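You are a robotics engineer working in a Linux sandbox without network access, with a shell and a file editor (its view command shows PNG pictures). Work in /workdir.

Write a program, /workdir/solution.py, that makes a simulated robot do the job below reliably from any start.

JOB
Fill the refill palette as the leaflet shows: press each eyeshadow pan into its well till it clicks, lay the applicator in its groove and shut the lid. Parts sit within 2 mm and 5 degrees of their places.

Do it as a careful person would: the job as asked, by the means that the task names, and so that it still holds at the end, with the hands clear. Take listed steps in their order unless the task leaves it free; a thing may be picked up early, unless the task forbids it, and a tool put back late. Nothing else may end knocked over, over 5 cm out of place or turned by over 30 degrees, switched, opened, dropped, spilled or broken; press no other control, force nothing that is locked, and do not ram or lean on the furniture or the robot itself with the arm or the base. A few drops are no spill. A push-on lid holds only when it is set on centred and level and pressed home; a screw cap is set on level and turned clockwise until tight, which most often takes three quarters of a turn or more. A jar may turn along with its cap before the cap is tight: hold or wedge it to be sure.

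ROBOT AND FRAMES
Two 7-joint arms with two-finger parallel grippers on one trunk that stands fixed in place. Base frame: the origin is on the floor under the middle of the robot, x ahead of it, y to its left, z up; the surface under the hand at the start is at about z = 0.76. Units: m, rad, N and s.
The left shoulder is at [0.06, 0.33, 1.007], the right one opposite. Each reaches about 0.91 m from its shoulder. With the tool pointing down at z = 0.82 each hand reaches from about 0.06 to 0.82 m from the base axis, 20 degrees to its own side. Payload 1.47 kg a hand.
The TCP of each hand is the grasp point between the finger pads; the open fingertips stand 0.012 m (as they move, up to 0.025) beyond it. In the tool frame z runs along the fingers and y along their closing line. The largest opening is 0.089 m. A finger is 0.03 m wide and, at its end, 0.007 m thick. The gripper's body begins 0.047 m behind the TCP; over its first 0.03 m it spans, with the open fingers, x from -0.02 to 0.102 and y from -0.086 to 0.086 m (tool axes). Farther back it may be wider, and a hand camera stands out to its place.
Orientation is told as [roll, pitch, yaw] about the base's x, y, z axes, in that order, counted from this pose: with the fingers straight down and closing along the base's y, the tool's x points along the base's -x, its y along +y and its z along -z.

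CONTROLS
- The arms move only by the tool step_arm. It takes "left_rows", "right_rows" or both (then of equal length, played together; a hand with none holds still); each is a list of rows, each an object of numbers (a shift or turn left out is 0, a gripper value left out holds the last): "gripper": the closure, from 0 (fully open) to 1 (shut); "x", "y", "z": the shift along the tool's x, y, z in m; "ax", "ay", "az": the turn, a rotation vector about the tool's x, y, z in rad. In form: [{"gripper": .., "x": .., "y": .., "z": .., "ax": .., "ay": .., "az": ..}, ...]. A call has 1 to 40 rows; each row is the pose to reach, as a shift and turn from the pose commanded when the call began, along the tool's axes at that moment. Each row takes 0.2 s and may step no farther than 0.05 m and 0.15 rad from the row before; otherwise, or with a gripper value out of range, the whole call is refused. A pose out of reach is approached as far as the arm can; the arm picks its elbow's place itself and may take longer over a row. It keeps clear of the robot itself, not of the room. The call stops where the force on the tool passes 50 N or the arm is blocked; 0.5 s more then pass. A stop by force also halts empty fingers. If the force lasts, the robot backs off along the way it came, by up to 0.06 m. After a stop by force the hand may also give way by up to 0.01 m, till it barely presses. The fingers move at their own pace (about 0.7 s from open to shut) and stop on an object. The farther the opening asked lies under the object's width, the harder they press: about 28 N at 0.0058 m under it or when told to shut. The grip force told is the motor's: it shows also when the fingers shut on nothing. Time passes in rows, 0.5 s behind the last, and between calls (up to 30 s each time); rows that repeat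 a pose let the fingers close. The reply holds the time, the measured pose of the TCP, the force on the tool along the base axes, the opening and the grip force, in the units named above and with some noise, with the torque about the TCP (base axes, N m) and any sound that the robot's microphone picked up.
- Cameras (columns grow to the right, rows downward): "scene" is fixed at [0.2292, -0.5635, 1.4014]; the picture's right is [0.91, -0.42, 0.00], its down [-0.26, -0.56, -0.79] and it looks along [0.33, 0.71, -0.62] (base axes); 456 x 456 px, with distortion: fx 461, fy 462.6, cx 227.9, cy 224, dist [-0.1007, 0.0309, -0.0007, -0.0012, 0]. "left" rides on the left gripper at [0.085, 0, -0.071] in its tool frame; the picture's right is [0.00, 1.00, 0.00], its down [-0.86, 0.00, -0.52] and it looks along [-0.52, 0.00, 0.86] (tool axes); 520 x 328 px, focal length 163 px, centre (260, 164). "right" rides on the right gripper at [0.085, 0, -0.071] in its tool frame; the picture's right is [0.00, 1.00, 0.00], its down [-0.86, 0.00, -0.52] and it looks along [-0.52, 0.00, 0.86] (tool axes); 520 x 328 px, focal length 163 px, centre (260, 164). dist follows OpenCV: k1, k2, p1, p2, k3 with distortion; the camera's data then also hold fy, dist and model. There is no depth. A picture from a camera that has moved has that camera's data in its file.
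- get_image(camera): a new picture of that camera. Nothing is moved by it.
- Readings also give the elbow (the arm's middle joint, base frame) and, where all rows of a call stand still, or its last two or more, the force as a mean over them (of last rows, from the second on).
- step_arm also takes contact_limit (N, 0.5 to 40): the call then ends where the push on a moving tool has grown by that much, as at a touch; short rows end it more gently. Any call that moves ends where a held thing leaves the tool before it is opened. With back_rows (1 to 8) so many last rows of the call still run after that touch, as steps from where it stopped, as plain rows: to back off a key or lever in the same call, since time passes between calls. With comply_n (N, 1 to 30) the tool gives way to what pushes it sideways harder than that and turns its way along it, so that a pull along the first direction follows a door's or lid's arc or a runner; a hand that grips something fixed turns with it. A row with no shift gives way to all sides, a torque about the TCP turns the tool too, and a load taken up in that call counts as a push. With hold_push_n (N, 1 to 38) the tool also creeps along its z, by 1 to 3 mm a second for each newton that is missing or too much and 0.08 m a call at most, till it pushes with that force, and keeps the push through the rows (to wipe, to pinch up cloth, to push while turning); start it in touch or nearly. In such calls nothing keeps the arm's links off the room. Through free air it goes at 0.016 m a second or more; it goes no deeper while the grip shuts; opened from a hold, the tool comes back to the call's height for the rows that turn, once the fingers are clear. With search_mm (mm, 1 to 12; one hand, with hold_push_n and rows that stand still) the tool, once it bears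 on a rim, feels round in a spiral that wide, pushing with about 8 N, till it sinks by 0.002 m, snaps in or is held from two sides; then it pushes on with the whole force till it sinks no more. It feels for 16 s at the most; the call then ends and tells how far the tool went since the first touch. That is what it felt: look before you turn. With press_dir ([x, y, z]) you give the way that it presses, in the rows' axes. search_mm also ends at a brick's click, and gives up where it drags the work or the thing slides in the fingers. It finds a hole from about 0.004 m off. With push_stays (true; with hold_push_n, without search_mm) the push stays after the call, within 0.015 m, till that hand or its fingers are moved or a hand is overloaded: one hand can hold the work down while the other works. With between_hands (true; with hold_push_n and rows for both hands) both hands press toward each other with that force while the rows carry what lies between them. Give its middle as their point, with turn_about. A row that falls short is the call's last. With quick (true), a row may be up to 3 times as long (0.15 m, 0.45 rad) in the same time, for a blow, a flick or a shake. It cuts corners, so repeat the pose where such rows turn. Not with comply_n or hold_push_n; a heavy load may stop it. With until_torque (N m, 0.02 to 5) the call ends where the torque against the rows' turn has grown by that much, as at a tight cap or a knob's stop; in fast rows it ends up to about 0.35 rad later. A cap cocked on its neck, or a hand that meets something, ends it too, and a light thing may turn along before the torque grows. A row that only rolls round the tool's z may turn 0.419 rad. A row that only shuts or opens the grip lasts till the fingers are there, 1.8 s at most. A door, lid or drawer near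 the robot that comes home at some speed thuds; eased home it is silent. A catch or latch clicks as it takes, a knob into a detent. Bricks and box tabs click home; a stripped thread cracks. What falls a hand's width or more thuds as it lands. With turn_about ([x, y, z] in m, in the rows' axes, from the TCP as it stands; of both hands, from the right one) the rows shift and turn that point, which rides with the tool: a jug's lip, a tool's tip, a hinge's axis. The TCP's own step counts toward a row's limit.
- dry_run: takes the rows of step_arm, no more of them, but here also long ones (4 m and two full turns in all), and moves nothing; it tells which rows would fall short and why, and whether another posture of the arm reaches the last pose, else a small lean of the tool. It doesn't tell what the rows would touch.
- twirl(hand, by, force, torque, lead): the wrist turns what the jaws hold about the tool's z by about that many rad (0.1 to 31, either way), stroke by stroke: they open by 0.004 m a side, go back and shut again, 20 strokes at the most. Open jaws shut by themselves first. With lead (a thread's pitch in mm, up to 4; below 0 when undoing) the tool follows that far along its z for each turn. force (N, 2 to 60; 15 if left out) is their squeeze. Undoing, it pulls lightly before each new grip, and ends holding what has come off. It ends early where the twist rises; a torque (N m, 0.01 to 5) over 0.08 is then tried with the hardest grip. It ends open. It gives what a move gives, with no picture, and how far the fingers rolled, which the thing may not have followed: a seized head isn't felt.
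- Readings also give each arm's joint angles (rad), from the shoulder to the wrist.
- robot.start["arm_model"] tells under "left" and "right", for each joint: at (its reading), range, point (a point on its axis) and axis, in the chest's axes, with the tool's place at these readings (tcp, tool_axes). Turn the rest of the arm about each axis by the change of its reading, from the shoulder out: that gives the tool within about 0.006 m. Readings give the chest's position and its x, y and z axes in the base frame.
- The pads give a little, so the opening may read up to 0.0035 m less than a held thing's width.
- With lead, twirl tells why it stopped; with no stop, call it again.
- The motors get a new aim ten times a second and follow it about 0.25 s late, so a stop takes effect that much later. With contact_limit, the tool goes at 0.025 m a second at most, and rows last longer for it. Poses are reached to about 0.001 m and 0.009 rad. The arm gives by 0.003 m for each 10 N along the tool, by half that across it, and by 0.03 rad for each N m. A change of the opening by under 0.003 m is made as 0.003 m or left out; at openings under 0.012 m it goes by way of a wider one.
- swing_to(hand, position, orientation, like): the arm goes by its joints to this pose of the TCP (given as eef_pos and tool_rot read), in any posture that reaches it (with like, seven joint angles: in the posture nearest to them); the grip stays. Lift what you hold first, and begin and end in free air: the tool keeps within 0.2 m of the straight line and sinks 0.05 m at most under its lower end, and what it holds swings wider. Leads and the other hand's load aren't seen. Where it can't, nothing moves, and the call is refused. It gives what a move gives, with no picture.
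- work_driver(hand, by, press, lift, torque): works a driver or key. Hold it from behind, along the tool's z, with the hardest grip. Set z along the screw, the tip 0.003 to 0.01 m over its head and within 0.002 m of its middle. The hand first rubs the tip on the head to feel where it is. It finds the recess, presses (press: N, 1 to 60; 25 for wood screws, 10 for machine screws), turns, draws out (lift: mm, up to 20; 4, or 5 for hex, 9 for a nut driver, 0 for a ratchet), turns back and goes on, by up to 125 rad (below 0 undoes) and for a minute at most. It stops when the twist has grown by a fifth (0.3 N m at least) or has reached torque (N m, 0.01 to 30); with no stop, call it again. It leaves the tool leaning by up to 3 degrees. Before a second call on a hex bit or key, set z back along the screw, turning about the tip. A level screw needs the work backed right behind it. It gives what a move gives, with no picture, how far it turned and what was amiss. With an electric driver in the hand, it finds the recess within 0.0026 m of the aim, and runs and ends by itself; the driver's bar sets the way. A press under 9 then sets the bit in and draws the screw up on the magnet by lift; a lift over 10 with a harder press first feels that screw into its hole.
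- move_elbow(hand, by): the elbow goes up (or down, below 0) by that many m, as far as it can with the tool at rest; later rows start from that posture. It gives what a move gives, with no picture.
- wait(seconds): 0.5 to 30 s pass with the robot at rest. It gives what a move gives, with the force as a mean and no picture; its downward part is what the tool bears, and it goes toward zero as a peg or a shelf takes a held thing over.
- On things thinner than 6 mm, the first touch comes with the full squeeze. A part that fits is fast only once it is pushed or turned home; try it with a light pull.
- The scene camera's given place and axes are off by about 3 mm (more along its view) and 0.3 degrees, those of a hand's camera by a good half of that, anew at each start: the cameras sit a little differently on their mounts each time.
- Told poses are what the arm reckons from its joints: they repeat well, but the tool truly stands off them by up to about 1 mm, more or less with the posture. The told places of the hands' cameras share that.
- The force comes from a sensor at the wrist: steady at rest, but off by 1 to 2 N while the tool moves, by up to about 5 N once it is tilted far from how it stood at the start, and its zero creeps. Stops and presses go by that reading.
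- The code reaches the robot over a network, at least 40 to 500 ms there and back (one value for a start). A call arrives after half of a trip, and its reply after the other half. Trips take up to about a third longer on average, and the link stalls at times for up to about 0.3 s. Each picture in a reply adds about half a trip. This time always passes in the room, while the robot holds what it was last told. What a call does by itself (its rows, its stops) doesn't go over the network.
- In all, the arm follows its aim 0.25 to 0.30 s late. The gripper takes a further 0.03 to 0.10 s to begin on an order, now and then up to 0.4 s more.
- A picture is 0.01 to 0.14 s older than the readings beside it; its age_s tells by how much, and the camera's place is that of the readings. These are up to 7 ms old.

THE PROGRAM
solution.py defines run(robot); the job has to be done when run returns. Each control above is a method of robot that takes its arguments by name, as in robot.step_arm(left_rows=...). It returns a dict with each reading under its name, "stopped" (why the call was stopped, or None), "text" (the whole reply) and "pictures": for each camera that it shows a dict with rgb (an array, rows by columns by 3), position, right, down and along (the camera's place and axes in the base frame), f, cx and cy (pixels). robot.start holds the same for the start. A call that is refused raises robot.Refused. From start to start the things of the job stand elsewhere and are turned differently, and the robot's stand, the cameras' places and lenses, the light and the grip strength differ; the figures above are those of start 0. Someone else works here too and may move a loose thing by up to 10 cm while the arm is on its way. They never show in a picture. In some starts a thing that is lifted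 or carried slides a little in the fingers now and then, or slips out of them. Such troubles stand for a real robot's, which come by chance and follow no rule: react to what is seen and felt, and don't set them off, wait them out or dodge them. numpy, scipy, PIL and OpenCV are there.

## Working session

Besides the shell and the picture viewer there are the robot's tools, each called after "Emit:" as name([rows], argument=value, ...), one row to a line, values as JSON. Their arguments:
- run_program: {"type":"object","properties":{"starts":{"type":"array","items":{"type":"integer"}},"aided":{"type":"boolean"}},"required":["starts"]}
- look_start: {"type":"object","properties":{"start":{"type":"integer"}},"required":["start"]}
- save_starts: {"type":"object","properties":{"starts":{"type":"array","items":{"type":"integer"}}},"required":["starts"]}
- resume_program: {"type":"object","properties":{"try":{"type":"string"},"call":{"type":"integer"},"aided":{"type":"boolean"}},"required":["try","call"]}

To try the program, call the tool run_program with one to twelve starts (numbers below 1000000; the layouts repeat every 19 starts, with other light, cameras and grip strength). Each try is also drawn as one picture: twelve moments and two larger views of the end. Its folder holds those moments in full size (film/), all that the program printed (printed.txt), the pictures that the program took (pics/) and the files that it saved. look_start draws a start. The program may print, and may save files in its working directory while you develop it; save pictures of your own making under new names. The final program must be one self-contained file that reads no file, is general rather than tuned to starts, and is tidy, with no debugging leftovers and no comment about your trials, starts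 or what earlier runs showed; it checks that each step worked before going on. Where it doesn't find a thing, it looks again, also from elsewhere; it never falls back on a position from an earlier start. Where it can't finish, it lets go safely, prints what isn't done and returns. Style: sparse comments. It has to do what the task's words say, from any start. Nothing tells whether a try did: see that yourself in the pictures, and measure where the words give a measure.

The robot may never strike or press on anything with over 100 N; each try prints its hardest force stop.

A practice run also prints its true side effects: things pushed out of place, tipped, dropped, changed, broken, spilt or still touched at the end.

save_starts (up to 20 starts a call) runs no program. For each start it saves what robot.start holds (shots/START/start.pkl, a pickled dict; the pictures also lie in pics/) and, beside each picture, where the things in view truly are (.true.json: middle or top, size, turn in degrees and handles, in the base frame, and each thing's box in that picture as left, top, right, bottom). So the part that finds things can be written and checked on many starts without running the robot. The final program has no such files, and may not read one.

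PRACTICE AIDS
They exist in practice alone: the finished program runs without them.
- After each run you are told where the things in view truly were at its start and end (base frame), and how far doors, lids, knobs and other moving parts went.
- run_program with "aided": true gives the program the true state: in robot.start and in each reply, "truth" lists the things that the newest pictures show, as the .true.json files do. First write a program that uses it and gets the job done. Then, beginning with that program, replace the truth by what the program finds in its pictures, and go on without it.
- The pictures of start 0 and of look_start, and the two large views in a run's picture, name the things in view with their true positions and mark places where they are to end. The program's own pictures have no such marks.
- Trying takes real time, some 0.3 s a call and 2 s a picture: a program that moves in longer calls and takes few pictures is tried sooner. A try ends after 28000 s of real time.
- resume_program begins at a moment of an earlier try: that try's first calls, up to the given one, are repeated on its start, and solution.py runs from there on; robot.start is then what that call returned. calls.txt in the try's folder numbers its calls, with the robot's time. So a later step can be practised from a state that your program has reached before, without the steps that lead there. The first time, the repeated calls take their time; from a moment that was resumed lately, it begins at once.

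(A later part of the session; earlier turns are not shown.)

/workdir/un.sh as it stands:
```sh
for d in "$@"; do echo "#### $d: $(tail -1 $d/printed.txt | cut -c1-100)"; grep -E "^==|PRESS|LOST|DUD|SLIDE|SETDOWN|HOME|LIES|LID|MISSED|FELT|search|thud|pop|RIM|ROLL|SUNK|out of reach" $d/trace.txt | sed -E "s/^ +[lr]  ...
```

```bash
cd /workdir; sh un.sh runs/058* | sed -E 's/ (FELT|RIM|SETDOWN|HOME|MISSED) / \1/g; s/ (True|False)//g' | cut -c1-1100
```

```text
#### runs/058_start6001: All pans and the applicator are in, and the lid is shut.
|cr @ r1.7 |ye l0.1 |or LOST s16 FELT770.1 RIM-0.03 0 s19 FELT772.8 RIM0.04 0 SETDOWN767.5 FELT772.9 RIM0.94 180 SETDOWN767.0 FELT773.1 RIM-0.01 0 r0.1 |re LOST s35 FELT772.6 RIM0.07 0 l-0.1 |pi LOST s43 FELT784.0 SETDOWN765.5 FELT772.7 RIM1.26 180 SETDOWN766.8 FELT773.0 RIM0.35 0 r0.0 |gr @ r2.7 |te LOST s61 FELT776.8 RIM0.12 0 MISSED0.9 0.0 FELT776.9 RIM0.12 0 MISSED0.2 0.0 FELT776.7 MISSED-3.0 -0.3 FELT776.4 LOST s69 FELT791.8 SETDOWN779.5 FELT772.7 RIM0.12 0 l0.0 |bl LOST s80 FELT800.6 MISSED-1.1 0.0 FELT784.3 SETDOWN764.6 FELT773.1 RIM0.22 0 r0.0 |pu LOST s91 HOME784.0 [] FELT783.5 MISSED0.4 0.0 HOME783.8 [] FELT783.3 SETDOWN769.2 FELT772.9 RIM0.19 0 r-0.3 |br @ l-1.9 |ap LOST s108 FELT775.6 LIES 1.5 -0.0 LIES -1.7 0.0 LIES 0.5 -0.3 SUNK 774.2 |li 0.7832 ['click']
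#### runs/058_start6004: All pans and the applicator are in, and the lid is shut.
|cr LOST s8 FELT783.2 SETDOWN778.8 FELT772.4 RIM0.09 0 r-0.2 |ye LOST s19 FELT790.8 MISSED2.5 0.0 FELT789.6 SETDOWN776.9 FELT772.9 RIM0.99 180 SETDOWN767.2 FELT772.7 RIM0.14 0 l0.2 |or LOST s35 FELT783.6 SETDOWN764.8 FELT772.9 RIM0.91 180 SETDOWN767.2 FELT772.7 RIM0.15 0 l-0.1 |re l1.6 |pi LOST s53 s54 FELT772.8 RIM1.17 180 SETDOWN766.5 FELT772.8 RIM0.36 0 l-0.1 |gr @ r3.5 [] SETDOWN766.1 FELT772.3 RIM-0.21 0 r-0.7 |te l-0.2 |bl @ r-0.2 |pu l-0.0 |br LOST s86 FELT785.5 SETDOWN774.6 FELT772.8 RIM-0.83 0 l0.1 |ap LOST s96 FELT774.3 LIES -1.5 0.7 LIES 0.7 0.9 SUNK 774.0 |li 0.7831 ['click']
#### runs/058_start6005: All pans and the applicator are in, and the lid is shut.
|cr LOST s8 HOME778.3 |ye LOST s14 HOME778.3 |or LOST s20 FELT789.4 SETDOWN765.0 FELT772.6 RIM-0.11 0 LOST s26 FELT791.9 SETDOWN779.3 FELT772.6 RIM-0.26 0 @ r0.1 |re l0.2 |pi r0.2 |gr r-0.4 |te l1.5 |bl @ r-2.4 |pu LOST s57 FELT783.4 SETDOWN768.0 FELT772.7 RIM0.24 0 l-0.1 |br LOST s67 FELT776.5 RIM-0.54 0 @ l-1.9 |ap LOST s75 FELT779.2 s80 FELT779.4 LIES -0.2 -1.5 SUNK 773.9 |li 0.7831 ['click']
#### runs/058_start6006: All pans and the applicator are in, and the lid is shut.
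|cr LOST s8 HOME778.7 |ye LOST s14 FELT772.9 RIM0.18 0 l0.2 |or LOST s22 FELT784.1 SETDOWN765.2 FELT772.6 RIM0.18 0 l0.1 |re l-0.2 |pi r-0.0 |gr LOST s40 HOME778.5 |te @ l-1.3 |bl LOST s50 FELT772.8 RIM0.35 0 r-0.2 |pu l1.6 |br LOST s62 HOME778.5 |ap LOST s68 FELT779.6 MISSED0.4 0.0 ROLL [ 0.9 -0.3] 779.2 FELT779.7 MISSED0.3 0.0 ROLL [ 0.9 -0.3] 779.3 FELT779.7 LIES -0.2 -0.4 SUNK 774.1 |li 0.7835 ['click']
#### runs/058_start6009: All pans and the applicator are in, and the lid is shut.
|cr SLIDE [-40. 0.] r0.0 |ye l0.0 |or r0.0 |re LOST s22 FELT777.0 RIM0.21 0 MISSED0.8 0.0 FELT776.8 RIM0.2 0 MISSED0.8 0.0 FELT777.0 SETDOWN769.9 FELT772.9 RIM0.14 0 l-0.0 |pi LOST s36 FELT776.6 RIM0.17 0 @ r-0.2 |gr r-0.0 |te LOST s48 FELT772.8 RIM0.99 180 SETDOWN767.3 FELT772.8 RIM0.21 0 l0.3 |bl LOST s60 FELT785.1 SETDOWN773.9 FELT772.9 RIM0.04 0 r-0.0 |pu l-0.3 |br LOST s74 FELT791.6 SETDOWN764.9 FELT772.7 RIM-0.87 0 r-0.2 SLIDE [15. -0.] |ap LOST s86 FELT779.8 LIES -0.0 -0.0 SUNK 774.1 |li 0.7833 ['click']
#### runs/058_start6013: Stopped: the palette could not be slid. Not done: applicator, lid.
|cr SLIDE [-50. 0.] r-0.2 |ye LOST s14 FELT773.1 RIM0.08 0 l0.3 |or r0.2 |re l-0.1 |pi LOST s30 FELT773.9 RIM0.41 0 r0.2 |gr LOST s38 FELT778.0 RIM-0.13 0 r-0.1 |te l-0.1 |bl LOST s50 FELT774.0 RIM0.97 180 LOST s53 FELT772.0 RIM0.87 180 MISSED6.2 0.0 DUD s57 FELT773.3 RIM0.84 180 @ r-0.3 [] SETDOWN766.2 FELT773.5 RIM0.1 0 r0.1 |pu LOST s71 FELT788.0 SETDOWN779.9 FELT773.1 RIM0.79 166 SETDOWN767.3 FELT772.9 RIM0.26 0 l0.0 |br LOST s86 FELT773.1 RIM-0.66 0 l0.0 SLIDE [25. -0.] |ap LOST s96 FELT780.6 DUD s98 s99 s100 s101 FELT780.9 DUD s103 s104 s105 s106 s108 s109 s110 DUD s112 s113 s114 s115 s116 s117 DUD s119 s120 s121 s122 s123 s124 s125 s126 s127 DUD SLIDE [-70. -60.]
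```

```bash
cd /workdir && cat dev/job.py
```

```text
def title(name):
    return name + ' pan' if name in WELLS else name


def half_size(name):
    return np.full(2, PAN_HALF) if name in WELLS else APPLICATOR_HALF


def usual_top(name):
    return TRAY + PAN_HEIGHT if name in WELLS else TOP + 2 * APPLICATOR_HALF[1]


class Job:
    def __init__(self, robot):
        self.heard = []
        self.hands = [Hand(robot, side, self.heard) for side in ('left', 'right')]
        self.palette = self.leaflet = None
        self.drawn, self.stock = np.zeros(2), []
        self.things, self.tops = {}, {name: usual_top(name) for name in PLACES}
        self.lifted, self.filled, self.blocked, self.duds = set(), [], [], []
        self.rimless, self.fallen, self.lid_down = None, False, False

    # Room to move

    def gaps(self, hand, poses, width, palette=None, lid=True):
        """For each pose, the distance of the hand and its load from the leaflet and the open lid."""
        palette = self.palette if palette is None else palette
        balls = hand.balls(width)
        points = np.array([p + balls[:, :3] @ R.T for p, R in map(hand.eased, poses)])
        foot, axes = self.leaflet
        reach = LEAFLET_WIDTH / 2 + .03
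        gap = box_distance((points - foot) @ axes, (-reach, 0, 0), (reach, LEAFLET_LENGTH, .2))
        if lid and not self.lid_down:
            x, y = np.moveaxis(local(palette, points) - [0, PALETTE[1]], -1, 0)
            across = np.stack([y, points[..., 2] - TOP], -1) @ turn(np.pi - LID_OPEN)
            corners = (-PALETTE[0], 0, -LID_THICK), (PALETTE[0], LID_LENGTH + .004, 0)
            gap = np.minimum(gap, box_distance(np.dstack([x, across]), *corners))
        return (gap - balls[:, 3]).min(1)

    def finger_room(self, name, goal, opening):
        """The open fingertips' distance from the low things that they might land on."""
        faces = np.outer((-1, 1), opening / 2 + np.array([0, .007])).ravel()
        tips = place(goal[[0, 1, 3]], lattice(np.linspace(-FINGER_HALF, FINGER_HALF, 5), faces), 0)
        boxes = [(self.palette, PALETTE, TOP)]
        boxes += [(np.r_[place(self.palette, WELLS[c], 0)[:2], self.palette[2]], PAN_HALF, SEATED) for c in self.filled]
        boxes += [(pose, half_size(other), SEATED) for other, pose in self.things.items() if other != name]
        return min((box_distance(local(pose, tips), -half, half).min() for pose, half, top in boxes if top > goal[2]),
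                   default=1)

    def park(self, hand):
        if not hand.parked:
            rest = hand.wound(np.array([.38, .42 * hand.sign, .95, -.9 * hand.sign, 0]))
            rest[3] = hand.pose[3] + np.clip(rest[3] - hand.pose[3], -1.5, 1.5)
            hand.move(at_height(hand.pose, max(HIGH, hand.pose[2])), rest)
            hand.parked = apart(hand.pose, rest) < .13 and hand.pose[2] > HIGH + .015
            if hand.parked:
                hand.straighten()

    def free(self, hand, way, width):
        """Whether the way keeps a margin, which may be narrow only toward its ends."""
        poses = np.array(between(way, .015))
        gaps = self.gaps(hand, poses, width)
        margin = np.min([gaps[k] + .2 * np.linalg.norm((poses - poses[k])[:, :2], axis=1) for k in (0, -1)], 0)
        return (gaps > (margin - .003).clip(.002, .018)).all()

    def detours(self, hand, goal):
        """Pairs of poses on ways round the lid's ends that stay over the table, shortest first."""
        start = hand.pose
        pairs = [np.linspace(start, goal, 4)[1:3, :2]]
        pairs += [place(self.palette, [(x * side, y) for y in ys], 0)[:, :2] for side in (-1, 1)
                  for x in (.145, .17, .2) for ys in ((.16, .04), (.11, .02), (.03, -.02), (.02, .14))]
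        heights = [max(LOW, min(start[2], goal[2]))] * 2
        pairs.sort(key=lambda pair: np.linalg.norm(np.diff([start[:2], *pair, goal[:2]], axis=0), axis=1).sum())
        for pair in pairs:
            for shares in ((.3, .7), (0, 0), (1, 1), (0, 1), (.5, .5), (0, .5), (.5, 1)):
                vias = np.c_[pair, heights, start[3:] + np.outer(shares, (goal - start)[3:])]
                if all(via[0] > self.leaflet[0][0] - TABLE_DEPTH and hand.stretch(via) < REACH
                       and abs(hand.twist(via)) < 2.95 and abs(hand.wound(via)[3] - via[3]) < 1 for via in vias):
                    yield vias

    def route(self, hand, goal, width):
        """A free way to goal: over the lid, or with a load as low as may be, lest it fall far."""
        close = np.linalg.norm((goal - hand.pose)[:2]) < .065 and abs(wrap(goal[3] - hand.pose[3])) < .2
        goal = hand.near(goal) if close else hand.wound(goal)
        options = [(0, [])] if close else []
        if hand.load is not None:
            detours = [[], *self.detours(hand, goal)]
            options += [(z, vias) for z in (LOW, CLEAR, .83, .86) for vias in detours]
        for z, vias in options + [(HIGH, [])]:
            way = [at_height(pose, max(z, pose[2])) for pose in (hand.pose, *vias, goal)]
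            if z == HIGH or self.gaps(hand, way, width).min() > 0 and self.free(hand, [hand.pose, *way, goal], width):
                if hand.load is not None: note('  ROUTE', z, len(vias))  #dbg
                return [*way, goal]

    def travel(self, hand, goal, width=None):
        """Takes the hand to goal, if need be by way of a better posture; tells whether it arrived."""
        opening = hand.width if width is None else width
        twisted = abs(hand.joints[0]) > 2.4 or abs(hand.joints[2]) > 1.3
        for anew in (twisted and hand.load is None, True):
            for other in self.hands:
                if other is not hand or anew:
                    self.park(other)
            way = self.route(hand, goal, opening)
            tight = self.gaps(hand, between(way[-2:], .02), opening).min() < .006
            arrived = hand.move(*way[:-1] if tight else way, width=width, step=.04 if hand.load is None else .022)
            if arrived and tight:
                arrived = hand.move(way[-1], step=.01, contact_limit=6)
            if arrived or 'force' in (hand.stopped or ''):
                return arrived
        return False

    def spot(self, xy, z, yaw, lean=0., palette=None):
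        palette = self.palette if palette is None else palette
        return np.r_[place(palette, xy, z), palette[2] + yaw, lean]

    # Finding things

    def allowed(self, points, name):
        """Rules out the things pictured on the leaflet and the empty groove, which looks like the applicator."""
        foot, axes = self.leaflet
        d = (place(np.zeros(3), points[..., :2], SEATED) - foot) @ axes
        ok = (d[..., 2] < -.01) | (abs(d[..., 0]) > LEAFLET_WIDTH / 2 + .03)
        if name == 'applicator' and name not in self.lifted:
            ok &= (abs(local(self.palette, points) - GROOVE) > GROOVE_HALF).any(-1)
        return ok

    def likely(self, points, name):
        """Favours places near where the thing last was, but not those of others or where it was sought in vain."""
        weight = self.allowed(points, name) * .5 ** sum(apart(points, xy) < .02 for xy in self.duds)
        weight *= .3 ** sum(apart(points, pose) < .01 for other, pose in self.things.items() if other != name)
        spread = .15 * 2 ** max(len(self.duds) - 1, 0)
        return weight / (1 + (apart(points, self.things[name]) / spread) ** 2) if name in self.things else weight

    def notice(self, view, centre, radius, breadths=(PAN_HALF,)):
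        """For each thing, the score and flat pose of its best match near centre."""
        found = {'applicator': match_applicator(view, centre, radius, TRAY + .011, self.likely)}
        poses, scores, _ = match_pans(view, centre, radius, TRAY + PAN_HEIGHT, breadths)
        for colour, score in scores.items():
            score = score * self.likely(poses, colour)
            found[colour] = score.max(), poses[score.argmax()]
        return found

    def locate(self, view, name, near, top, radius):
        """The exact flat pose of a thing close by, if the view shows it."""
        if name in WELLS:
            poses, scores, _ = match_pans(view, near[:2], radius, top)
            scores = scores[name] * self.allowed(poses, name)
            fits = [(scores[k], fit_pan(view, poses[k], top)) for k in np.argsort(-scores)[:8]]
            score, pose = best_of((score * share ** 3, pose) for score, (pose, _, share, _) in fits)
        else:
            axis = top - APPLICATOR_HALF[1]
            score, pose = match_applicator(view, near[:2], radius, axis, self.allowed)
            pose = fit_applicator(view, pose, axis)
        error(name, pose, round(score, 2))  #dbg
        return pose if score > .23 else None

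    def survey(self):
        """Finds the leaflet, the palette and the loose things with both hands' cameras."""
        pairs = []
        for hand in self.hands:
            self.park(hand)
        for x, y, lean in ((.46, .13, .5), (.56, .17, .2), (.42, .2, .6), (.5, .15, .4)):
            for hand in self.hands:
                goal = hand.wound(np.array([x, y * hand.sign, .95, 0, lean]))
                hand.move(at_height(hand.pose, max(HIGH, hand.pose[2])), goal, width=0)
            pairs.append([hand.look('survey') for hand in self.hands])
            if len(pairs) > 1:
                score, *self.leaflet = find_leaflet(pairs)
                note('leaflet', score, self.leaflet[0] * 1000)  #dbg
                if score > 80:
                    break
        else:
            raise Unfinished('the leaflet was not found')
        views = sum(pairs, [])
        _, self.palette = best_of(match_palette(view, self.filled, np.array([.58, 0]), .25, ALL_WAYS, .002)
                                  for view in views)
        found = [self.notice(view, np.array([.6, 1.2 * view.p[1]]), .28) for view in views]
        for name in PLACES:
            score, pose = best_of(matches[name] for matches in found)
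            if score > .38:
                self.things[name] = pose
                self.stock += [pose, pose - [.06, 0, 0]]
                error(name, pose, score)  #dbg
        for hand in self.hands:
            self.inspect(hand, .006)

    def see_palette(self, hand, view, play=.001, wide=False):
        """Updates the palette's pose and the camera's height from the view, if it shows the palette."""
        searches = [(.015, self.palette[2] + np.radians(np.arange(-6, 7, 2)), .001), (.13, ALL_WAYS, .002)]
        for radius, yaws, step in searches[wide:]:
            view.p[2] = view.told[2] + hand.lift
            score, pose = match_palette(view, self.filled, self.palette[:2], radius, yaws, step)
            pose, count, share = settle_palette(view, pose, self.filled, play)
            error('palette', pose, round(score), count, round(share, 2), round((view.p - view.told)[2] * 1000, 1))  #dbg
            if score > 350 and count > 120 and share > .68:
                self.palette, hand.lift = pose, (view.p - view.told)[2]
                return True
        return False

    def inspect(self, hand, play=.001):
        """Looks at the palette from above, from other sides too if need be."""
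        for aside in (0, .05, -.05, .1, -.1):
            out = self.palette[:2] - hand.shoulder[:2]
            yaw = np.arctan2(out[1], out[0]) + .4 * hand.sign
            goal = np.r_[place(np.r_[self.palette[:2], yaw], (.02, aside), HIGH), yaw, 0]
            while hand.stretch(goal) > REACH + .02 or self.gaps(hand, [goal], hand.width, lid=False)[0] < .02:
                goal[:2] -= .01 * out / np.linalg.norm(out)
            self.travel(hand, goal)
            if self.see_palette(hand, hand.look('inspect'), play, wide=True):
                return
        raise Unfinished('the palette was not found')

    def hover(self, hand, where, width=None):
        """Goes to a pose over the palette, following the palette if it has moved; gives the view from there."""
        for _ in range(4):
            goal = where()
            arrived = self.travel(hand, goal, width)
            view = hand.look('hover')
            if not self.see_palette(hand, view):
                self.inspect(hand)
            elif arrived and np.linalg.norm((where() - goal)[:2]) < .012 and abs(wrap(where()[3] - goal[3])) < .15:
                return view
        raise Unfinished('the hand could not get over the palette')

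    def search(self, name):
        """Looks over the table from one place after another for a loose thing."""
        self.tops.pop(name, None)
        stations = [(x, y) for x in (.6, .48, .68) for y in (.22, -.22, 0)]
        if name in self.things:
            last = self.things[name]
            stations = [(last[0] - .02, last[1])] + sorted(stations, key=lambda xy: apart(xy, last))
        found = []
        for x, y in stations:
            hand = self.hands[int(y < 0)]
            goal = np.array([x, y, HIGH + .02, 0, .1])
            while self.gaps(hand, [goal], .05)[0] < .02 and goal[0] > .4:
                goal[0] -= .01
            self.travel(hand, goal, .05)
            breadths = BREADTHS if self.fallen else BREADTHS[:1]
            found.append(self.notice(hand.look('search ' + name), goal[:2] - [.02, 0], .25, breadths)[name])
            score, pose = best_of(found)
            if score > max(.42 - .04 * len(found), .1) and len(found) >= min(3 * len(self.duds) - 3, len(stations)):
                self.things[name] = pose
                error(name, pose, score)  #dbg
                return
        raise Unfinished(f'the {title(name)} was not found')

    # Sliding the palette

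    def owner(self, name):
        if name not in self.things:
            self.search(name)
        return min(self.hands, key=lambda hand: np.linalg.norm(self.things[name][:2] - hand.shoulder[:2]))

    def seat(self, hand, name, z, lean=0., palette=None):
        """The fingertips' pose over the place where the thing belongs."""
        if name in WELLS:
            return self.spot(WELLS[name], z, np.pi / 2, lean, palette)
        ways = [self.spot(GROOVE, z, yaw, lean, palette) for yaw in (0, np.pi)]
        return min(ways, key=lambda pose: attitude(pose[3])[0, 0] + 2 * (abs(hand.twist(pose)) > 2.9))

    def workable(self, shift, work):
        """Whether each (hand, thing, lean) can be put in with the palette shifted so far."""
        palette = self.palette + [*shift, 0]
        seats = [(hand, self.seat(hand, name, TOP, lean, palette)) for hand, name, lean in work]
        return all(hand.stretch(pose) < EASY_REACH and self.gaps(hand, [pose], .032, palette, lid=False)[0] > .012
                   for hand, pose in seats)

    def make_room(self, hand, name, lean):
        """Draws the palette nearer if the hands cannot reach the places still to fill."""
        work = [(self.owner(n), n, 0.) for n in self.things if n != name and n in WELLS] + [(hand, name, lean)]
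        if not self.workable((0, 0), work[-1:] if self.filled else work):
            shift = next((s for s in np.arange(.01, .25, .01) if self.workable((-s, 0), work)), .1)
< truncated lines 277-439 >
...len(self.blocked)
        way = max(way, -way, key=lambda side: min(self.finger_room(name, goal + .008 * side, .014), .005))
        hand.move(at_height(goal + .002 * way, hand.pose[2]), width=0)
        hand.still(3, 0)
        z = hand.touch(TABLE + .003)
        hand.move(at_height(goal + .018 * way, z - .0003), step=.002, contact_limit=5)
        note('  ROLL', way[:2], round(z * 1000, 1))  #dbg
        hand.rise(CLEAR)

    def overlook(self, name):
        """A view from straight above the thing."""
        hand, xy = self.owner(name), self.things[name][:2]
        inward = hand.shoulder[:2] - xy
        yaws = np.arctan2(inward[1], inward[0]) + np.array([0, .7, -.7, 1.4, -1.4, 2.1, -2.1])
        goals = [np.r_[place(np.r_[xy, yaw], (.0586, 0), z), yaw, -.25] for z in (.83, .87, HIGH) for yaw in yaws]
        gaps = [self.gaps(hand, between([goal, at_height(goal, HIGH)], .02), .05).min() for goal in goals]
        costs = [max(.015 - gap, 0) + max(hand.stretch(goal) - REACH, 0) for goal, gap in zip(goals, gaps)]
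        self.travel(hand, goals[np.argmin(costs)], .05)
        return hand.look('over ' + name)

    def examine(self, colour):
        """Finds out how a pan lies and, unless that is flat and face up, sets it down anew; tells whether it is in."""
        view = self.overlook(colour)
        if box_distance(local(self.palette, self.things[colour]), -PALETTE, PALETTE) < .01:
            self.see_palette(self.owner(colour), view)
        poses, scores, breadths = match_pans(view, self.things[colour][:2], .024, SEATED, BREADTHS, any_colour=.2)
        best = scores[colour].argmax()
        error(colour, poses[best], 'OVER', [round(max(scores[colour][breadths == b], default=0), 2) for b in BREADTHS])  #dbg
        if scores[colour][best] < .1:
            raise Astray
        pose, oblong = poses[best], breadths[best] < PAN_HALF
        self.things[colour] = pose
        if apart(local(self.palette, pose), WELLS[colour]) < .007 and self.press_home(self.owner(colour), colour):
            return True
        hand, goal, _ = self.grasp(colour, TOP, oblong)
        top = self.feel(hand, goal)
        for well in WELLS.values():
            if top < SEATED + .0025 and apart(local(self.palette, pose), well) < .007:
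                self.things[colour] = self.spot(well, top, 0)[[0, 1, 3]]
        flat = top < PAN_LEVELS[-1] + .0012 and goal[4] >= 0
        if flat:
            top = PAN_LEVELS[abs(PAN_LEVELS - top).argmin()]
            *_, swell = fit_pan(view, pose, top)
            note('  RIM', colour, round(swell * 1000, 2), (truth_of(colour) or {}).get('tilt'))  #dbg
            if swell < self.rimless or not self.fallen:
                self.tops[colour] = top
                return False
        depth = top - .006 if top < SEATED - .001 else max(top - .008, TOP + .0015)
        hand, goal, opening = self.grasp(colour, depth, oblong)
        self.travel(hand, at_height(goal, top + .025), opening)
        if self.grip(hand, colour, hand.near(goal), opening, top) is not None:
            self.rimless, self.fallen = swell + .00015 if flat else self.rimless, True
            self.set_down(hand, colour, inverted=flat)
        elif scores[colour][best] < .6:
            raise Astray
        return False

    def bare_spot(self, hand):
        """A pose over the bare table in front of the trays, with room to tip the hand."""
        def trouble(pose):
            ends = [np.r_[pose[:2], TOP, pose[3], lean] for lean in STROKE]
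            room = box_distance(local(self.palette, pose), -PALETTE, PALETTE)
            return (max(.08 - room, 0) + max(.025 - self.gaps(hand, ends, .04).min(), 0)
                    + sum(max(abs(hand.stretch(end) - .38) - .24, 0) + (abs(hand.twist(end)) > 2.7) for end in ends))

        return min((np.array([self.leaflet[0][0] - x, y * hand.sign, CLEAR, yaw * hand.sign, 0]) for x in (.33, .36, .3)
                    for y in (.2, .15, .25, .1, .3, .05, 0, -.05) for yaw in np.radians((90, 45, 225))), key=trouble)

    def set_down(self, hand, name, inverted=False):
        """Puts the load on the bare table; a pan that is inverted or stands on its side is then tipped over."""
        hand.rise(CLEAR)
        self.travel(hand, np.r_[self.bare_spot(hand)[:4], hand.pose[4]])
        upright = hand.touch(TABLE + .003) > TABLE + .016 + .008 * abs(hand.pose[4]) and name in WELLS
        note('  SETDOWN', round(hand.pose[2] * 1000, 1), inverted, upright)  #dbg
        hand.let_go()
        self.things[name], self.blocked, self.duds = hand.pose[[0, 1, 3]], [], []
        for height in (.008, .016) if inverted else (.016,) if upright else ():
            hand.tip_over(TABLE + height)
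        hand.rise(CLEAR)

    # Putting in

    def press_in(self, hand, colour, lean, held):
        """Presses the held pan into its well and lets go of it; tells whether it snapped in."""
        def proud():
            return (hand.pose[:3] + hand.R @ held)[2] - SEATED

        self.hover(hand, lambda: self.seat(hand, colour, TOP + .024, lean))
        inhand(hand, colour, held)  #dbg
        goal = hand.near(self.seat(hand, colour, SEATED, lean))
        goal[:3] -= attitude(*goal[3:]) @ held
        hand.move(at_height(goal, goal[2] + .018), at_height(goal, goal[2] + .011), step=.005)
        hand.move(goal, step=.003, contact_limit=3)
        note('  touch', round(proud() * 1000, 1), (goal - hand.pose)[:3] @ hand.R * 1000)  #dbg
        hand.push(20)
        if not hand.snapped() and proud() > .0028:
            hand.still(9, hold_push_n=24, search_mm=4, press_dir=(-hand.R[2]).tolist())
        if not hand.snapped() and proud() < .0048:
            hand.push(27)
        note('  PRESS', colour, hand.side, round(proud() * 1000, 1), hand.heard)  #dbg
        if not hand.snapped() and (proud() > .0028 or self.fallen):
            # A fallen pan that goes down without a click lies face down.
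            self.set_down(hand, colour, inverted=proud() < .0028)
            return False
        self.things[colour] = hand.pose[[0, 1, 3]]
        hand.let_go()
        hand.rise(TOP + .03)
        return hand.snapped()

    def press_home(self, hand, colour):
        """Presses on a pan that lies loose in its well; tells whether it is home."""
        self.hover(hand, lambda: self.seat(hand, colour, TOP + .04), 0)
        hand.move(hand.near(self.seat(hand, colour, TOP + .035)), step=.01)
        if hand.touch(SEATED - .002) < SEATED + .003:
            for force in (20, 28):
                if not hand.snapped():
                    hand.push(force)
        down = abs(hand.pose[2] - SEATED) < .0012
        note('  HOME', colour, round(hand.pose[2] * 1000, 1), hand.heard)  #dbg
        hand.rise(TOP + .035)
        return hand.snapped() or down and not self.fallen

    def lay_in(self, hand, name, held):
        """Lays the held applicator in its groove; tells whether it lies right."""
        self.hover(hand, lambda: self.seat(hand, name, TOP + .025))
        inhand(hand, name, held)  #dbg
        goal = hand.near(self.seat(hand, name, TOP + .0005))
        goal[:2] -= (attitude(*goal[3:]) @ held)[:2]
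        hand.move(at_height(goal, TOP + .016), at_height(goal, TOP + .01), step=.004)
        hand.move(goal, step=.002, contact_limit=3)
        self.things[name] = hand.pose[[0, 1, 3]]
        hand.let_go()
        hand.rise(TOP + .03)
        return self.true_up(hand, name)

    def true_up(self, hand, name):
        """Nudges the applicator by its end to the middle of its groove; tells whether it lies there."""
        bias = 0
        for nudges in range(6):
            view = self.hover(hand, lambda: self.seat(hand, name, TOP + .05), .014)
            goal = hand.near(self.seat(hand, name, TOP + .014))
            pose = self.locate(view, name, goal, TOP + .004, .015)
            seat(name)  #dbg
            if pose is None:
                return False
            along, across = local(self.palette, pose) - GROOVE
            note('  LIES', round(along * 1000, 1), round(across * 1000, 1))  #dbg
            if abs(across) > .004 or abs(wrap(pose[2] - goal[3], np.pi)) > .09:
                return False
            if abs(along) < .0013:
                hand.move(goal, width=0, step=.01)
                sunk = hand.touch(TOP) < TOP + .0047
                note('  SUNK', round(hand.pose[2] * 1000, 1))  #dbg
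                hand.rise(TOP + .03)
                return sunk
            bias += along if nudges else 0
            outward = np.r_[turn(self.palette[2])[:, 0] * np.sign(along), 0, 0, 0]
            goal += outward * (APPLICATOR_HALF[0] + FINGER_HALF - bias * np.sign(along))
            start = goal + outward * (abs(along) + .006)
            hand.move(start, width=0, step=.01, contact_limit=6)
            hand.move(at_height(goal, hand.touch(TOP - .002) + .001), step=.001, contact_limit=4)
            note('  NUDGE', round(hand.pose[2] * 1000, 1), (hand.pose - goal)[:2] * 1000, round(hand.stretch(goal), 3), self.gaps(hand, [goal], 0) * 1000)  #dbg
            hand.move(at_height(start, TOP + .006), at_height(start, TOP + .05), step=.01)
        return False

    def attempt(self, name):
        """Takes one step toward having the thing in its place; tells whether it is in."""
        if name not in self.things:
            self.search(name)
        if name in WELLS and name not in self.tops:
            return self.examine(name)
        over = self.approach(name)
        if over is None:
            return False
        hand, goal, opening = over
        if name not in self.tops:
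            top = self.feel(hand, goal)
            if top < SEATED - .002 and apart(local(self.palette, goal), GROOVE) < .012 and self.true_up(hand, name):
                return True
            self.tops[name] = top
            return False
        held = self.grip(hand, name, goal, opening, self.tops[name])
        if held is not None:
            return self.press_in(hand, name, goal[4], held) if name in WELLS else self.lay_in(hand, name, held)
        if name not in WELLS and name in self.lifted:
            self.roll(hand, name, goal)
        return False

    def fill(self, name):
        note('==', name)  #dbg
        self.blocked, self.duds, self.rimless, self.fallen = [], [], RIMLESS.get(name), False
        self.heard.clear()
        for _ in range(35):
            try:
                if self.attempt(name):
                    self.filled.append(name)
                    del self.things[name]
                    hand = next(hand for hand in self.hands if not hand.parked)
                    self.see_palette(hand, hand.look('seated ' + name))
                    seat(name)  #dbg
                    return
            except Dropped as fall:
                note('  LOST', name)  #dbg
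                self.things[name] = np.r_[fall.args[0], 0]
                self.blocked, self.duds, self.fallen = [], [], True
                self.search(name)
            except Astray:
                note('  DUD', name)  #dbg
                if not (self.fallen and self.uncover(name)):
                    self.duds.append(self.things[name][:2])
                self.search(name)
        raise Unfinished(f'the {title(name)} could not be put in')

    # The lid

    def lid_way(self, x, yaw):
        """Poses and openings in which the fingers straddle the lid's free edge and follow it down."""
        angles = np.linspace(LID_OPEN, .3, 32)
        widths = np.interp(angles, [.3, .5, .8], [.085, .06, .04])
        ys = PALETTE[1] - LID_LENGTH * np.cos(angles) - np.interp(angles, [1.1, LID_OPEN], [0, .014]) + widths / 2
        zs = TOP + LID_LENGTH * np.sin(angles) - np.interp(angles, [.3, .8], [.008, .014]) + fingertip(widths) - TIP
        return [self.spot((x, y), z, yaw) for y, z in zip(ys, zs)], widths

    def lower_lid(self):
        """Guides the lid down till it rests on the pans' side; gives the hand that did it, and its yaw."""
        def trouble(hand, x, yaw):
            way = self.lid_way(x, yaw)[0]
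            return (abs(x) + 5 * max(max(map(hand.stretch, way)) - .6, 0) + (max(abs(hand.twist(p)) for p in way) > 2.9)
                    + 20 * max(.03 - self.gaps(hand, way, .06, lid=False).min(), 0))

        hand, x, yaw = min(((hand, x, yaw) for hand in self.hands for x in (-.06, -.035, .035, .06)
                            for yaw in (0, np.pi)), key=lambda hold: trouble(*hold))
        note('  lid by', hand.side, x, yaw, trouble(hand, x, yaw))  #dbg
        self.hover(hand, lambda: at_height(self.lid_way(x, yaw)[0][0], HIGH), .04)
        way, widths = self.lid_way(x, yaw)
        hand.move(hand.near(way[0]), step=.005, contact_limit=4)
        hand.play([hand.eased(pose) for pose in way], widths, contact_limit=8)
        hand.move(hand.pose + [*turn(self.palette[2]) @ [0, -.012], 0, 0, 0], step=.002, contact_limit=4)
        hand.rise(TOP + .05)
        return hand, yaw

    def shut_lid(self):
        note('== lid')  #dbg
        for _ in range(3):
            hand, yaw = self.lower_lid()
            hand.heard.clear()
            hand.look('lid')  #dbg
            hand.move(hand.near(self.spot((0, -.05), TOP + .048, yaw)), width=0)
            self.lid_down = hand.touch(SHUT - .004) > SHUT - .002
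            for force in (4, 8, 14, 22):
                if self.lid_down and ('click' not in hand.heard or hand.pose[2] > SHUT + .002):
                    hand.push(force)
            shut = self.lid_down and hand.pose[2] < SHUT + (.002 if 'click' in hand.heard else .0008)
            note('  LID', hand.pose[2], hand.heard)  #dbg
            hand.rise(TOP + .06)
            hand.look('shut')  #dbg
            if shut:
                return
            if self.lid_down:
                break
        raise Unfinished('the lid did not click shut')

    def work(self):
        self.survey()
        for colour in WELLS:
            self.fill(colour)
        self.slide_back()
        self.fill('applicator')
        self.shut_lid()

    def leave(self):
        """Puts down whatever is still held and takes the hands clear."""
        for hand in self.hands:
            with contextlib.suppress(Dropped, hand.robot.Refused):
                if hand.load is not None:
                    self.set_down(hand, next(name for name in PLACES if name not in self.filled))
                elif not hand.parked:
                    hand.let_go()
        for hand in self.hands:
            with contextlib.suppress(Dropped, hand.robot.Refused):
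                self.park(hand)


def run(robot):
    job = Job(robot)
    JOB.append(job)  #dbg
    try:
        job.work()
    except Exception as trouble:
        traceback.print_exc()  #dbg
        left = [title(name) for name in PLACES if name not in job.filled] + ['lid']
        print(f'Stopped: {trouble}. Not done: {", ".join(left)}.')
    else:
        print('All pans and the applicator are in, and the lid is shut.')
    job.leave()
    dump()  #dbg
```

```bash
cd /workdir && cat dev/hand.py; cat dev/head.py; cat dev/x5.py; cat build.sh
```

```text
class Unfinished(Exception):
    """The job cannot go on."""


class Dropped(Exception):
    """The load has left the fingers at the given place."""


class Astray(Exception):
    """A thing is not to be had where it seemed to lie."""


def frame(pose):
    """The TCP's place and axes for a fingertip pose (x, y, z, yaw, lean)."""
    R = attitude(*pose[3:])
    return pose[:3] - TIP * R[:, 2], R


def at_height(pose, z):
    return np.r_[pose[:2], z, pose[3:]]


def between(poses, step=.04):
    """Steps through the poses, with each corner twice so that the arm does not cut it."""
    way = []
    for a, b in zip(poses, poses[1:]):
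        n = max(np.linalg.norm((b - a)[:3]) / step, np.linalg.norm((b - a)[3:]) / .125)
        way += list(np.linspace(a, b, int(n) + 2)) if n > .02 else []
    return way + [poses[-1]]


def box_distance(points, low, high):
    out = np.maximum(np.subtract(low, points), np.subtract(points, high))
    return np.linalg.norm(out.clip(0), axis=-1) + out.max(-1).clip(None, 0)


class Hand:
    def __init__(self, robot, side, heard):
        self.robot, self.side, self.heard = robot, side, heard
        self.sign = 1 if side == 'left' else -1
        start = robot.start
        self.shoulder = start['chest position'] + np.dot(start['arm_model'][side]['point'][0], start['chest axes'])
        self.lift, self.white, self.offsets = 0., None, []
        self.parked, self.load, self.pose = False, None, np.zeros(5)
        self.read(start)

    def read(self, reply):
        side = self.side
        self.p = np.array(reply[side + '_eef_pos'])
        R = self.R = Rotation.from_euler('xyz', reply[side + '_tool_rot']).as_matrix() @ DOWN
        self.pose = self.near([*self.p + TIP * R[:, 2], np.arctan2(-R[0, 1], R[1, 1]), np.arctan2(-R[2, 0], -R[2, 2])])
        self.width, self.joints = reply[side + '_gripper_width'], np.array(reply[side + '_joint angles'])
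        self.stopped = reply.get('stopped')
        self.listen(reply)
        self.reply, self.force = reply, np.array(reply[side + '_contact_force'])  #dbg

    def balls(self, width):
        """Spheres (x, y, z, radius) in the tool frame that cover the hand and its load."""
        half = width / 2
        pair = [(x, half + y, z, r) for x in (-.008, .008)
                for y, z, r in ((.0035, .018, .007), (.006, 0, .01), (.008, -.02, .012))]
        pair += [(0, half + .022, -.045, .018), (0, .045, -.075, .02), (0, .018, -.07, .025)]
        single = [(0, 0, -.105, .045), (0, 0, -.16, .045), (0, 0, -.22, .055), (-.04, 0, -.12, .028),
                  (.09, 0, -.075, .024), (.06, 0, -.11, .015)]
        if self.load is not None:
            single += [(k * x, y, z, 0) for x, y, z in self.load for k in (1, .7, .4)]
        return np.vstack([pair, np.array(pair) * [1, -1, 1, 1], single])

    def listen(self, reply):
        self.heard += re.findall('snap|pop|click', ' '.join(re.findall('^heard.*', reply['text'], re.M)))

    def stretch(self, pose):
        """How long the arm must be from shoulder to wrist."""
        p, R = frame(pose)
        d = p - .2468 * R[:, 2] - self.shoulder
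        along = d @ R[:, 2]
        return np.hypot(along, np.sqrt(d @ d - along ** 2) - .076)

    def twist(self, pose):
        """About where the last joint stands in that pose."""
        p, R = frame(pose)
        d = (p - self.shoulder) @ R
        return -np.arctan2(d[1], d[0])

    def near(self, pose):
        return np.r_[pose[:3], self.pose[3] + wrap(pose[3] - self.pose[3]), pose[4]]

    def wound(self, pose):
        """The pose with its yaw counted the way round that the last joint can go."""
        pose = self.near(pose)
        miss = -self.sign * self.joints[6] - self.twist(pose) - (pose[3] - self.pose[3])
        pose[3] += 2 * np.pi * round(miss / (2 * np.pi))
        return pose

    def eased(self, pose):
        """The pose's frame, tilted outward where the arm would be too short otherwise."""
        R = attitude(*pose[3:])
        out = (pose[:3] - self.shoulder) * [1, 1, 0]
        tilt = max(self.stretch(pose) - REACH, 0) / .26
        R = Rotation.from_rotvec(np.cross([0, 0, -tilt], out / np.linalg.norm(out))).as_matrix() @ R
        return pose[:3] - TIP * R[:, 2], R

    def play(self, frames, width=None, **how):
        steps = [(self.p, self.R)]
        for p, R in frames:
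            q, S = steps[-1]
            spin = Rotation.from_matrix(S.T @ R).as_rotvec()
            n = int(max(np.linalg.norm(p - q) / .048, np.linalg.norm(spin) / .145)) + 1
            for k in np.arange(1, n + 1) / n:
                steps.append((q + (p - q) * k, S @ Rotation.from_rotvec(spin * k).as_matrix()))
        rows = []
        for p, R in steps[1:41]:
            row = np.r_[(p - self.p) @ self.R, Rotation.from_matrix(self.R.T @ R).as_rotvec()]
            rows.append(dict(zip(('x', 'y', 'z', 'ax', 'ay', 'az'), row.tolist())))
        if width is not None:
            for row, opening in zip(rows, np.resize(width, len(rows))):
                row['gripper'] = float(np.clip(1 - opening / .0895, 0, 1))
        self.read(self.robot.step_arm(**{self.side + '_rows': rows}, **how))
        trace(self, len(rows), how)  #dbg
        if self.load is not None and self.width < .005:
            self.load = None
            raise Dropped(self.pose[:2])

    def move(self, *poses, width=None, step=.04, **how):
        """Goes through the poses; tells whether it arrived."""
        self.parked = False
        way = between([self.pose, *poses], step)[1:] or [poses[-1]]
        while way:
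            count = sum(np.cumsum([abs(b[3] - a[3]) for a, b in zip([self.pose] + way, way[:34])]) < 2.9)
            self.play([self.eased(pose) for pose in way[:count]], width, **how)
            if self.stopped or np.linalg.norm(self.pose[:3] - way[count - 1][:3]) > .01:
                return False
            way = way[count:]
        return np.linalg.norm(self.pose[:3] - poses[-1][:3]) < .004 and abs(self.pose[3] - poses[-1][3]) < .04

    def straighten(self):
        """Brings the elbow over the line from shoulder to wrist, from where the arm reaches farthest."""
        if abs(self.joints[2]) > .5:
            out = self.p - self.shoulder
            like = [-self.sign * np.arctan2(out[1], out[0]), -.48, 0, self.joints[3], 0, 1.15, self.joints[6]]
            angles = Rotation.from_matrix(self.R @ DOWN).as_euler('xyz')
            try:
                self.read(self.robot.swing_to(hand=self.side, position=self.p.tolist(), orientation=angles.tolist(),
                                              like=[float(angle) for angle in like]))
            except self.robot.Refused:
                self.read(self.robot.move_elbow(hand=self.side, by=.2))
            trace(self, 0, 'STRAIGHTEN')  #dbg

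    def rise(self, z):
        self.move(at_height(self.pose, max(z, self.pose[2])), step=.01)

    def touch(self, low):
        """Goes down gently till it meets something; gives the fingertips' height."""
        self.move(at_height(self.pose, low), step=.004, contact_limit=3)
        return self.pose[2]

    def let_go(self):
        self.load = None
        self.still(3, self.width + .0038)

    def snapped(self):
        return self.heard[-1:] == ['snap']

    def still(self, rows, width=None, **how):
        self.play([(self.p, self.R)] * rows, width, **how)

    def push(self, force):
        """Presses down; the line slants toward the shoulder, since the arm gives outward under load."""
        inward = (self.shoulder - self.p) * [1, 1, 0]
        way = .22 * inward / np.linalg.norm(inward) - [0, 0, 1]
        self.play([(self.p + depth * way, self.R) for depth in np.arange(1, 17) * .002], contact_limit=force)

    def tip_over(self, z):
        """Takes the pan between the open fingers at height z, and stands it on its next side."""
        start, end = (np.r_[self.pose[:2], LOW, self.pose[3], lean] for lean in STROKE)
        self.rise(LOW)
        self.move(start, width=.04)
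        self.touch(z)
        self.still(1, 0)
        if abs(self.width - 2 * PAN_HALF) < .003:
            self.move(at_height(start, z + .015), at_height(end, z + .02), step=.01)
            self.touch(TABLE + .01)
        self.look('tipped')  #dbg
        self.let_go()

    def look(self, tag=''):
        reply = self.robot.get_image(camera=self.side)
        self.listen(reply)
        picture = reply['pictures'][self.side]
        tool = self.p, self.R, self.width
        plain = View(picture, *tool, white=self.white)
        self.white = plain.white
        self.offsets.append(finger_offset(plain))
        view = View(picture, *tool, self.lift, np.median(self.offsets), self.white)
        keep(tag, self, reply, view)  #dbg
        if self.load is not None:
            view.hide(self.p + self.load @ self.R.T)
        return view
"""Fills the eyeshadow palette: ten pans, then the applicator, then the lid."""
import contextlib
import re

import cv2
import numpy as np
from scipy.ndimage import gaussian_filter1d
from scipy.optimize import least_squares
from scipy.spatial.transform import Rotation

# Heights of the table, a tray's floor, the palette's top, a seated pan and the shut lid.
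TABLE, TRAY, TOP, SEATED, SHUT = .76, .764, .771, .779, .783
PALETTE = np.array([.098, .056])
GROOVE, GROOVE_HALF = np.array([0, -.042]), np.array([.058, .0056])
WELL_HALF, PITCH, PAN_HALF, PAN_HEIGHT = .0145, .037, .014, .013
BREADTHS = PAN_HALF, .0105, PAN_HEIGHT / 2
PAN_LEVELS = np.array([TABLE, TRAY]) + PAN_HEIGHT
APPLICATOR_HALF, HANDLE_HALF = np.array([.055, .0044]), .0386
# Tints relative to the tablecloth, in the leaflet's order: the row by the hinge, then the front row.
COLOURS = {'cream': (1.26, 1.26, 1.19), 'yellow': (1.22, 1.04, .24), 'orange': (1.18, .63, .28),
           'red': (.92, .24, .30), 'pink': (1.25, .83, 1.13), 'green': (.42, .82, .41), 'teal': (.18, .9, 1.),
           'blue': (.26, .4, .97), 'purple': (.66, .36, .98), 'brown': (.45, .32, .26)}
STEEL, BLUSH = np.array([.94, 1, 1.14]), (1.1, .97, 1.)
WELLS = {c: np.array([(i % 5 - 2) * PITCH, .032 if i < 5 else -.008]) for i, c in enumerate(COLOURS)}
PLACES = {**WELLS, 'applicator': GROOVE}
LEAFLET_WIDTH, LEAFLET_LENGTH, LEAFLET_SLOPE, TABLE_DEPTH = .42, .297, 1.1, .425
LID_OPEN, LID_LENGTH, LID_THICK, LID_OVERHANG = np.radians(105), .112, .012, .041
TIP, LOW, CLEAR, HIGH, REACH, EASY_REACH = .025, .8, .815, .91, .643, .63
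FINGER_HALF, STROKE = .015, (.35, -1.)
# Without the steel rim of its face, a pan's colour reaches out farther than this.
RIMLESS = {**dict.fromkeys(COLOURS, .0005), 'brown': -.0002}
ALL_WAYS = np.radians(np.arange(0, 360, 4))
DOWN = np.diag([-1., 1., -1.])


def wrap(angle, period=2 * np.pi):
    return (angle + period / 2) % period - period / 2


def turn(angle):
    return np.array([[np.cos(angle), -np.sin(angle)], [np.sin(angle), np.cos(angle)]])


def place(pose, points, z):
    """Points given in the frame of a flat pose (x, y, yaw), in the base frame at height z."""
    xy = pose[:2] + np.asarray(points) @ turn(pose[2]).T
    return np.concatenate([xy, np.broadcast_to(z, xy.shape[:-1])[..., None]], -1)


def local(pose, points):
    return (np.asarray(points)[..., :2] - pose[:2]) @ turn(pose[2])


def apart(points, xy):
    return np.linalg.norm(np.asarray(points)[..., :2] - xy[:2], axis=-1)


def attitude(yaw, lean=0.):
    return Rotation.from_euler('yz', [-lean, yaw]).as_matrix() @ DOWN


def lattice(xs, ys):
    return np.stack(np.meshgrid(xs, ys, indexing='ij'), -1)


def best_of(matches):
    return max(matches, key=lambda match: match[0])


def blur(image, sigma):
    return cv2.GaussianBlur(image, (0, 0), sigma)



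_init, _attempt = Job.__init__, Job.attempt
def init(self, robot):
    if 'arm_model' not in robot.start:
        print('no arm model', list(robot.start)[:30])
    _init(self, robot)
def _work(self):
    self.filled = list(PLACES)[:NFILLED]
    name = list(PLACES)[NFILLED]
    self.lifted.add(name)
    self.survey()
    for n in self.filled: self.things.pop(n, None)
    self.tops.pop(name)
    self.first = True
    self.fill(name)
    if name == 'applicator': self.shut_lid()
def attempt(self, name):
    if self.first: self.fallen, self.first = True, False
    return _attempt(self, name)
Job.__init__, Job.work, Job.attempt = init, _work, attempt
cd /workdir/dev
if [ "$1" = final ]; then cat head.py view.py find.py hand.py job.py | grep -v '#dbg' | sed -E "s/\.look\('[a-z ]+'( \+ name)?\)/.look()/; s/def look\(self, tag=''\)/def look(self)/" > ../solution.py; else cat head.py dbg.py view.py find.py hand.py job.py > ../solution.py; fi
python -m py_compile ../solution.py
```

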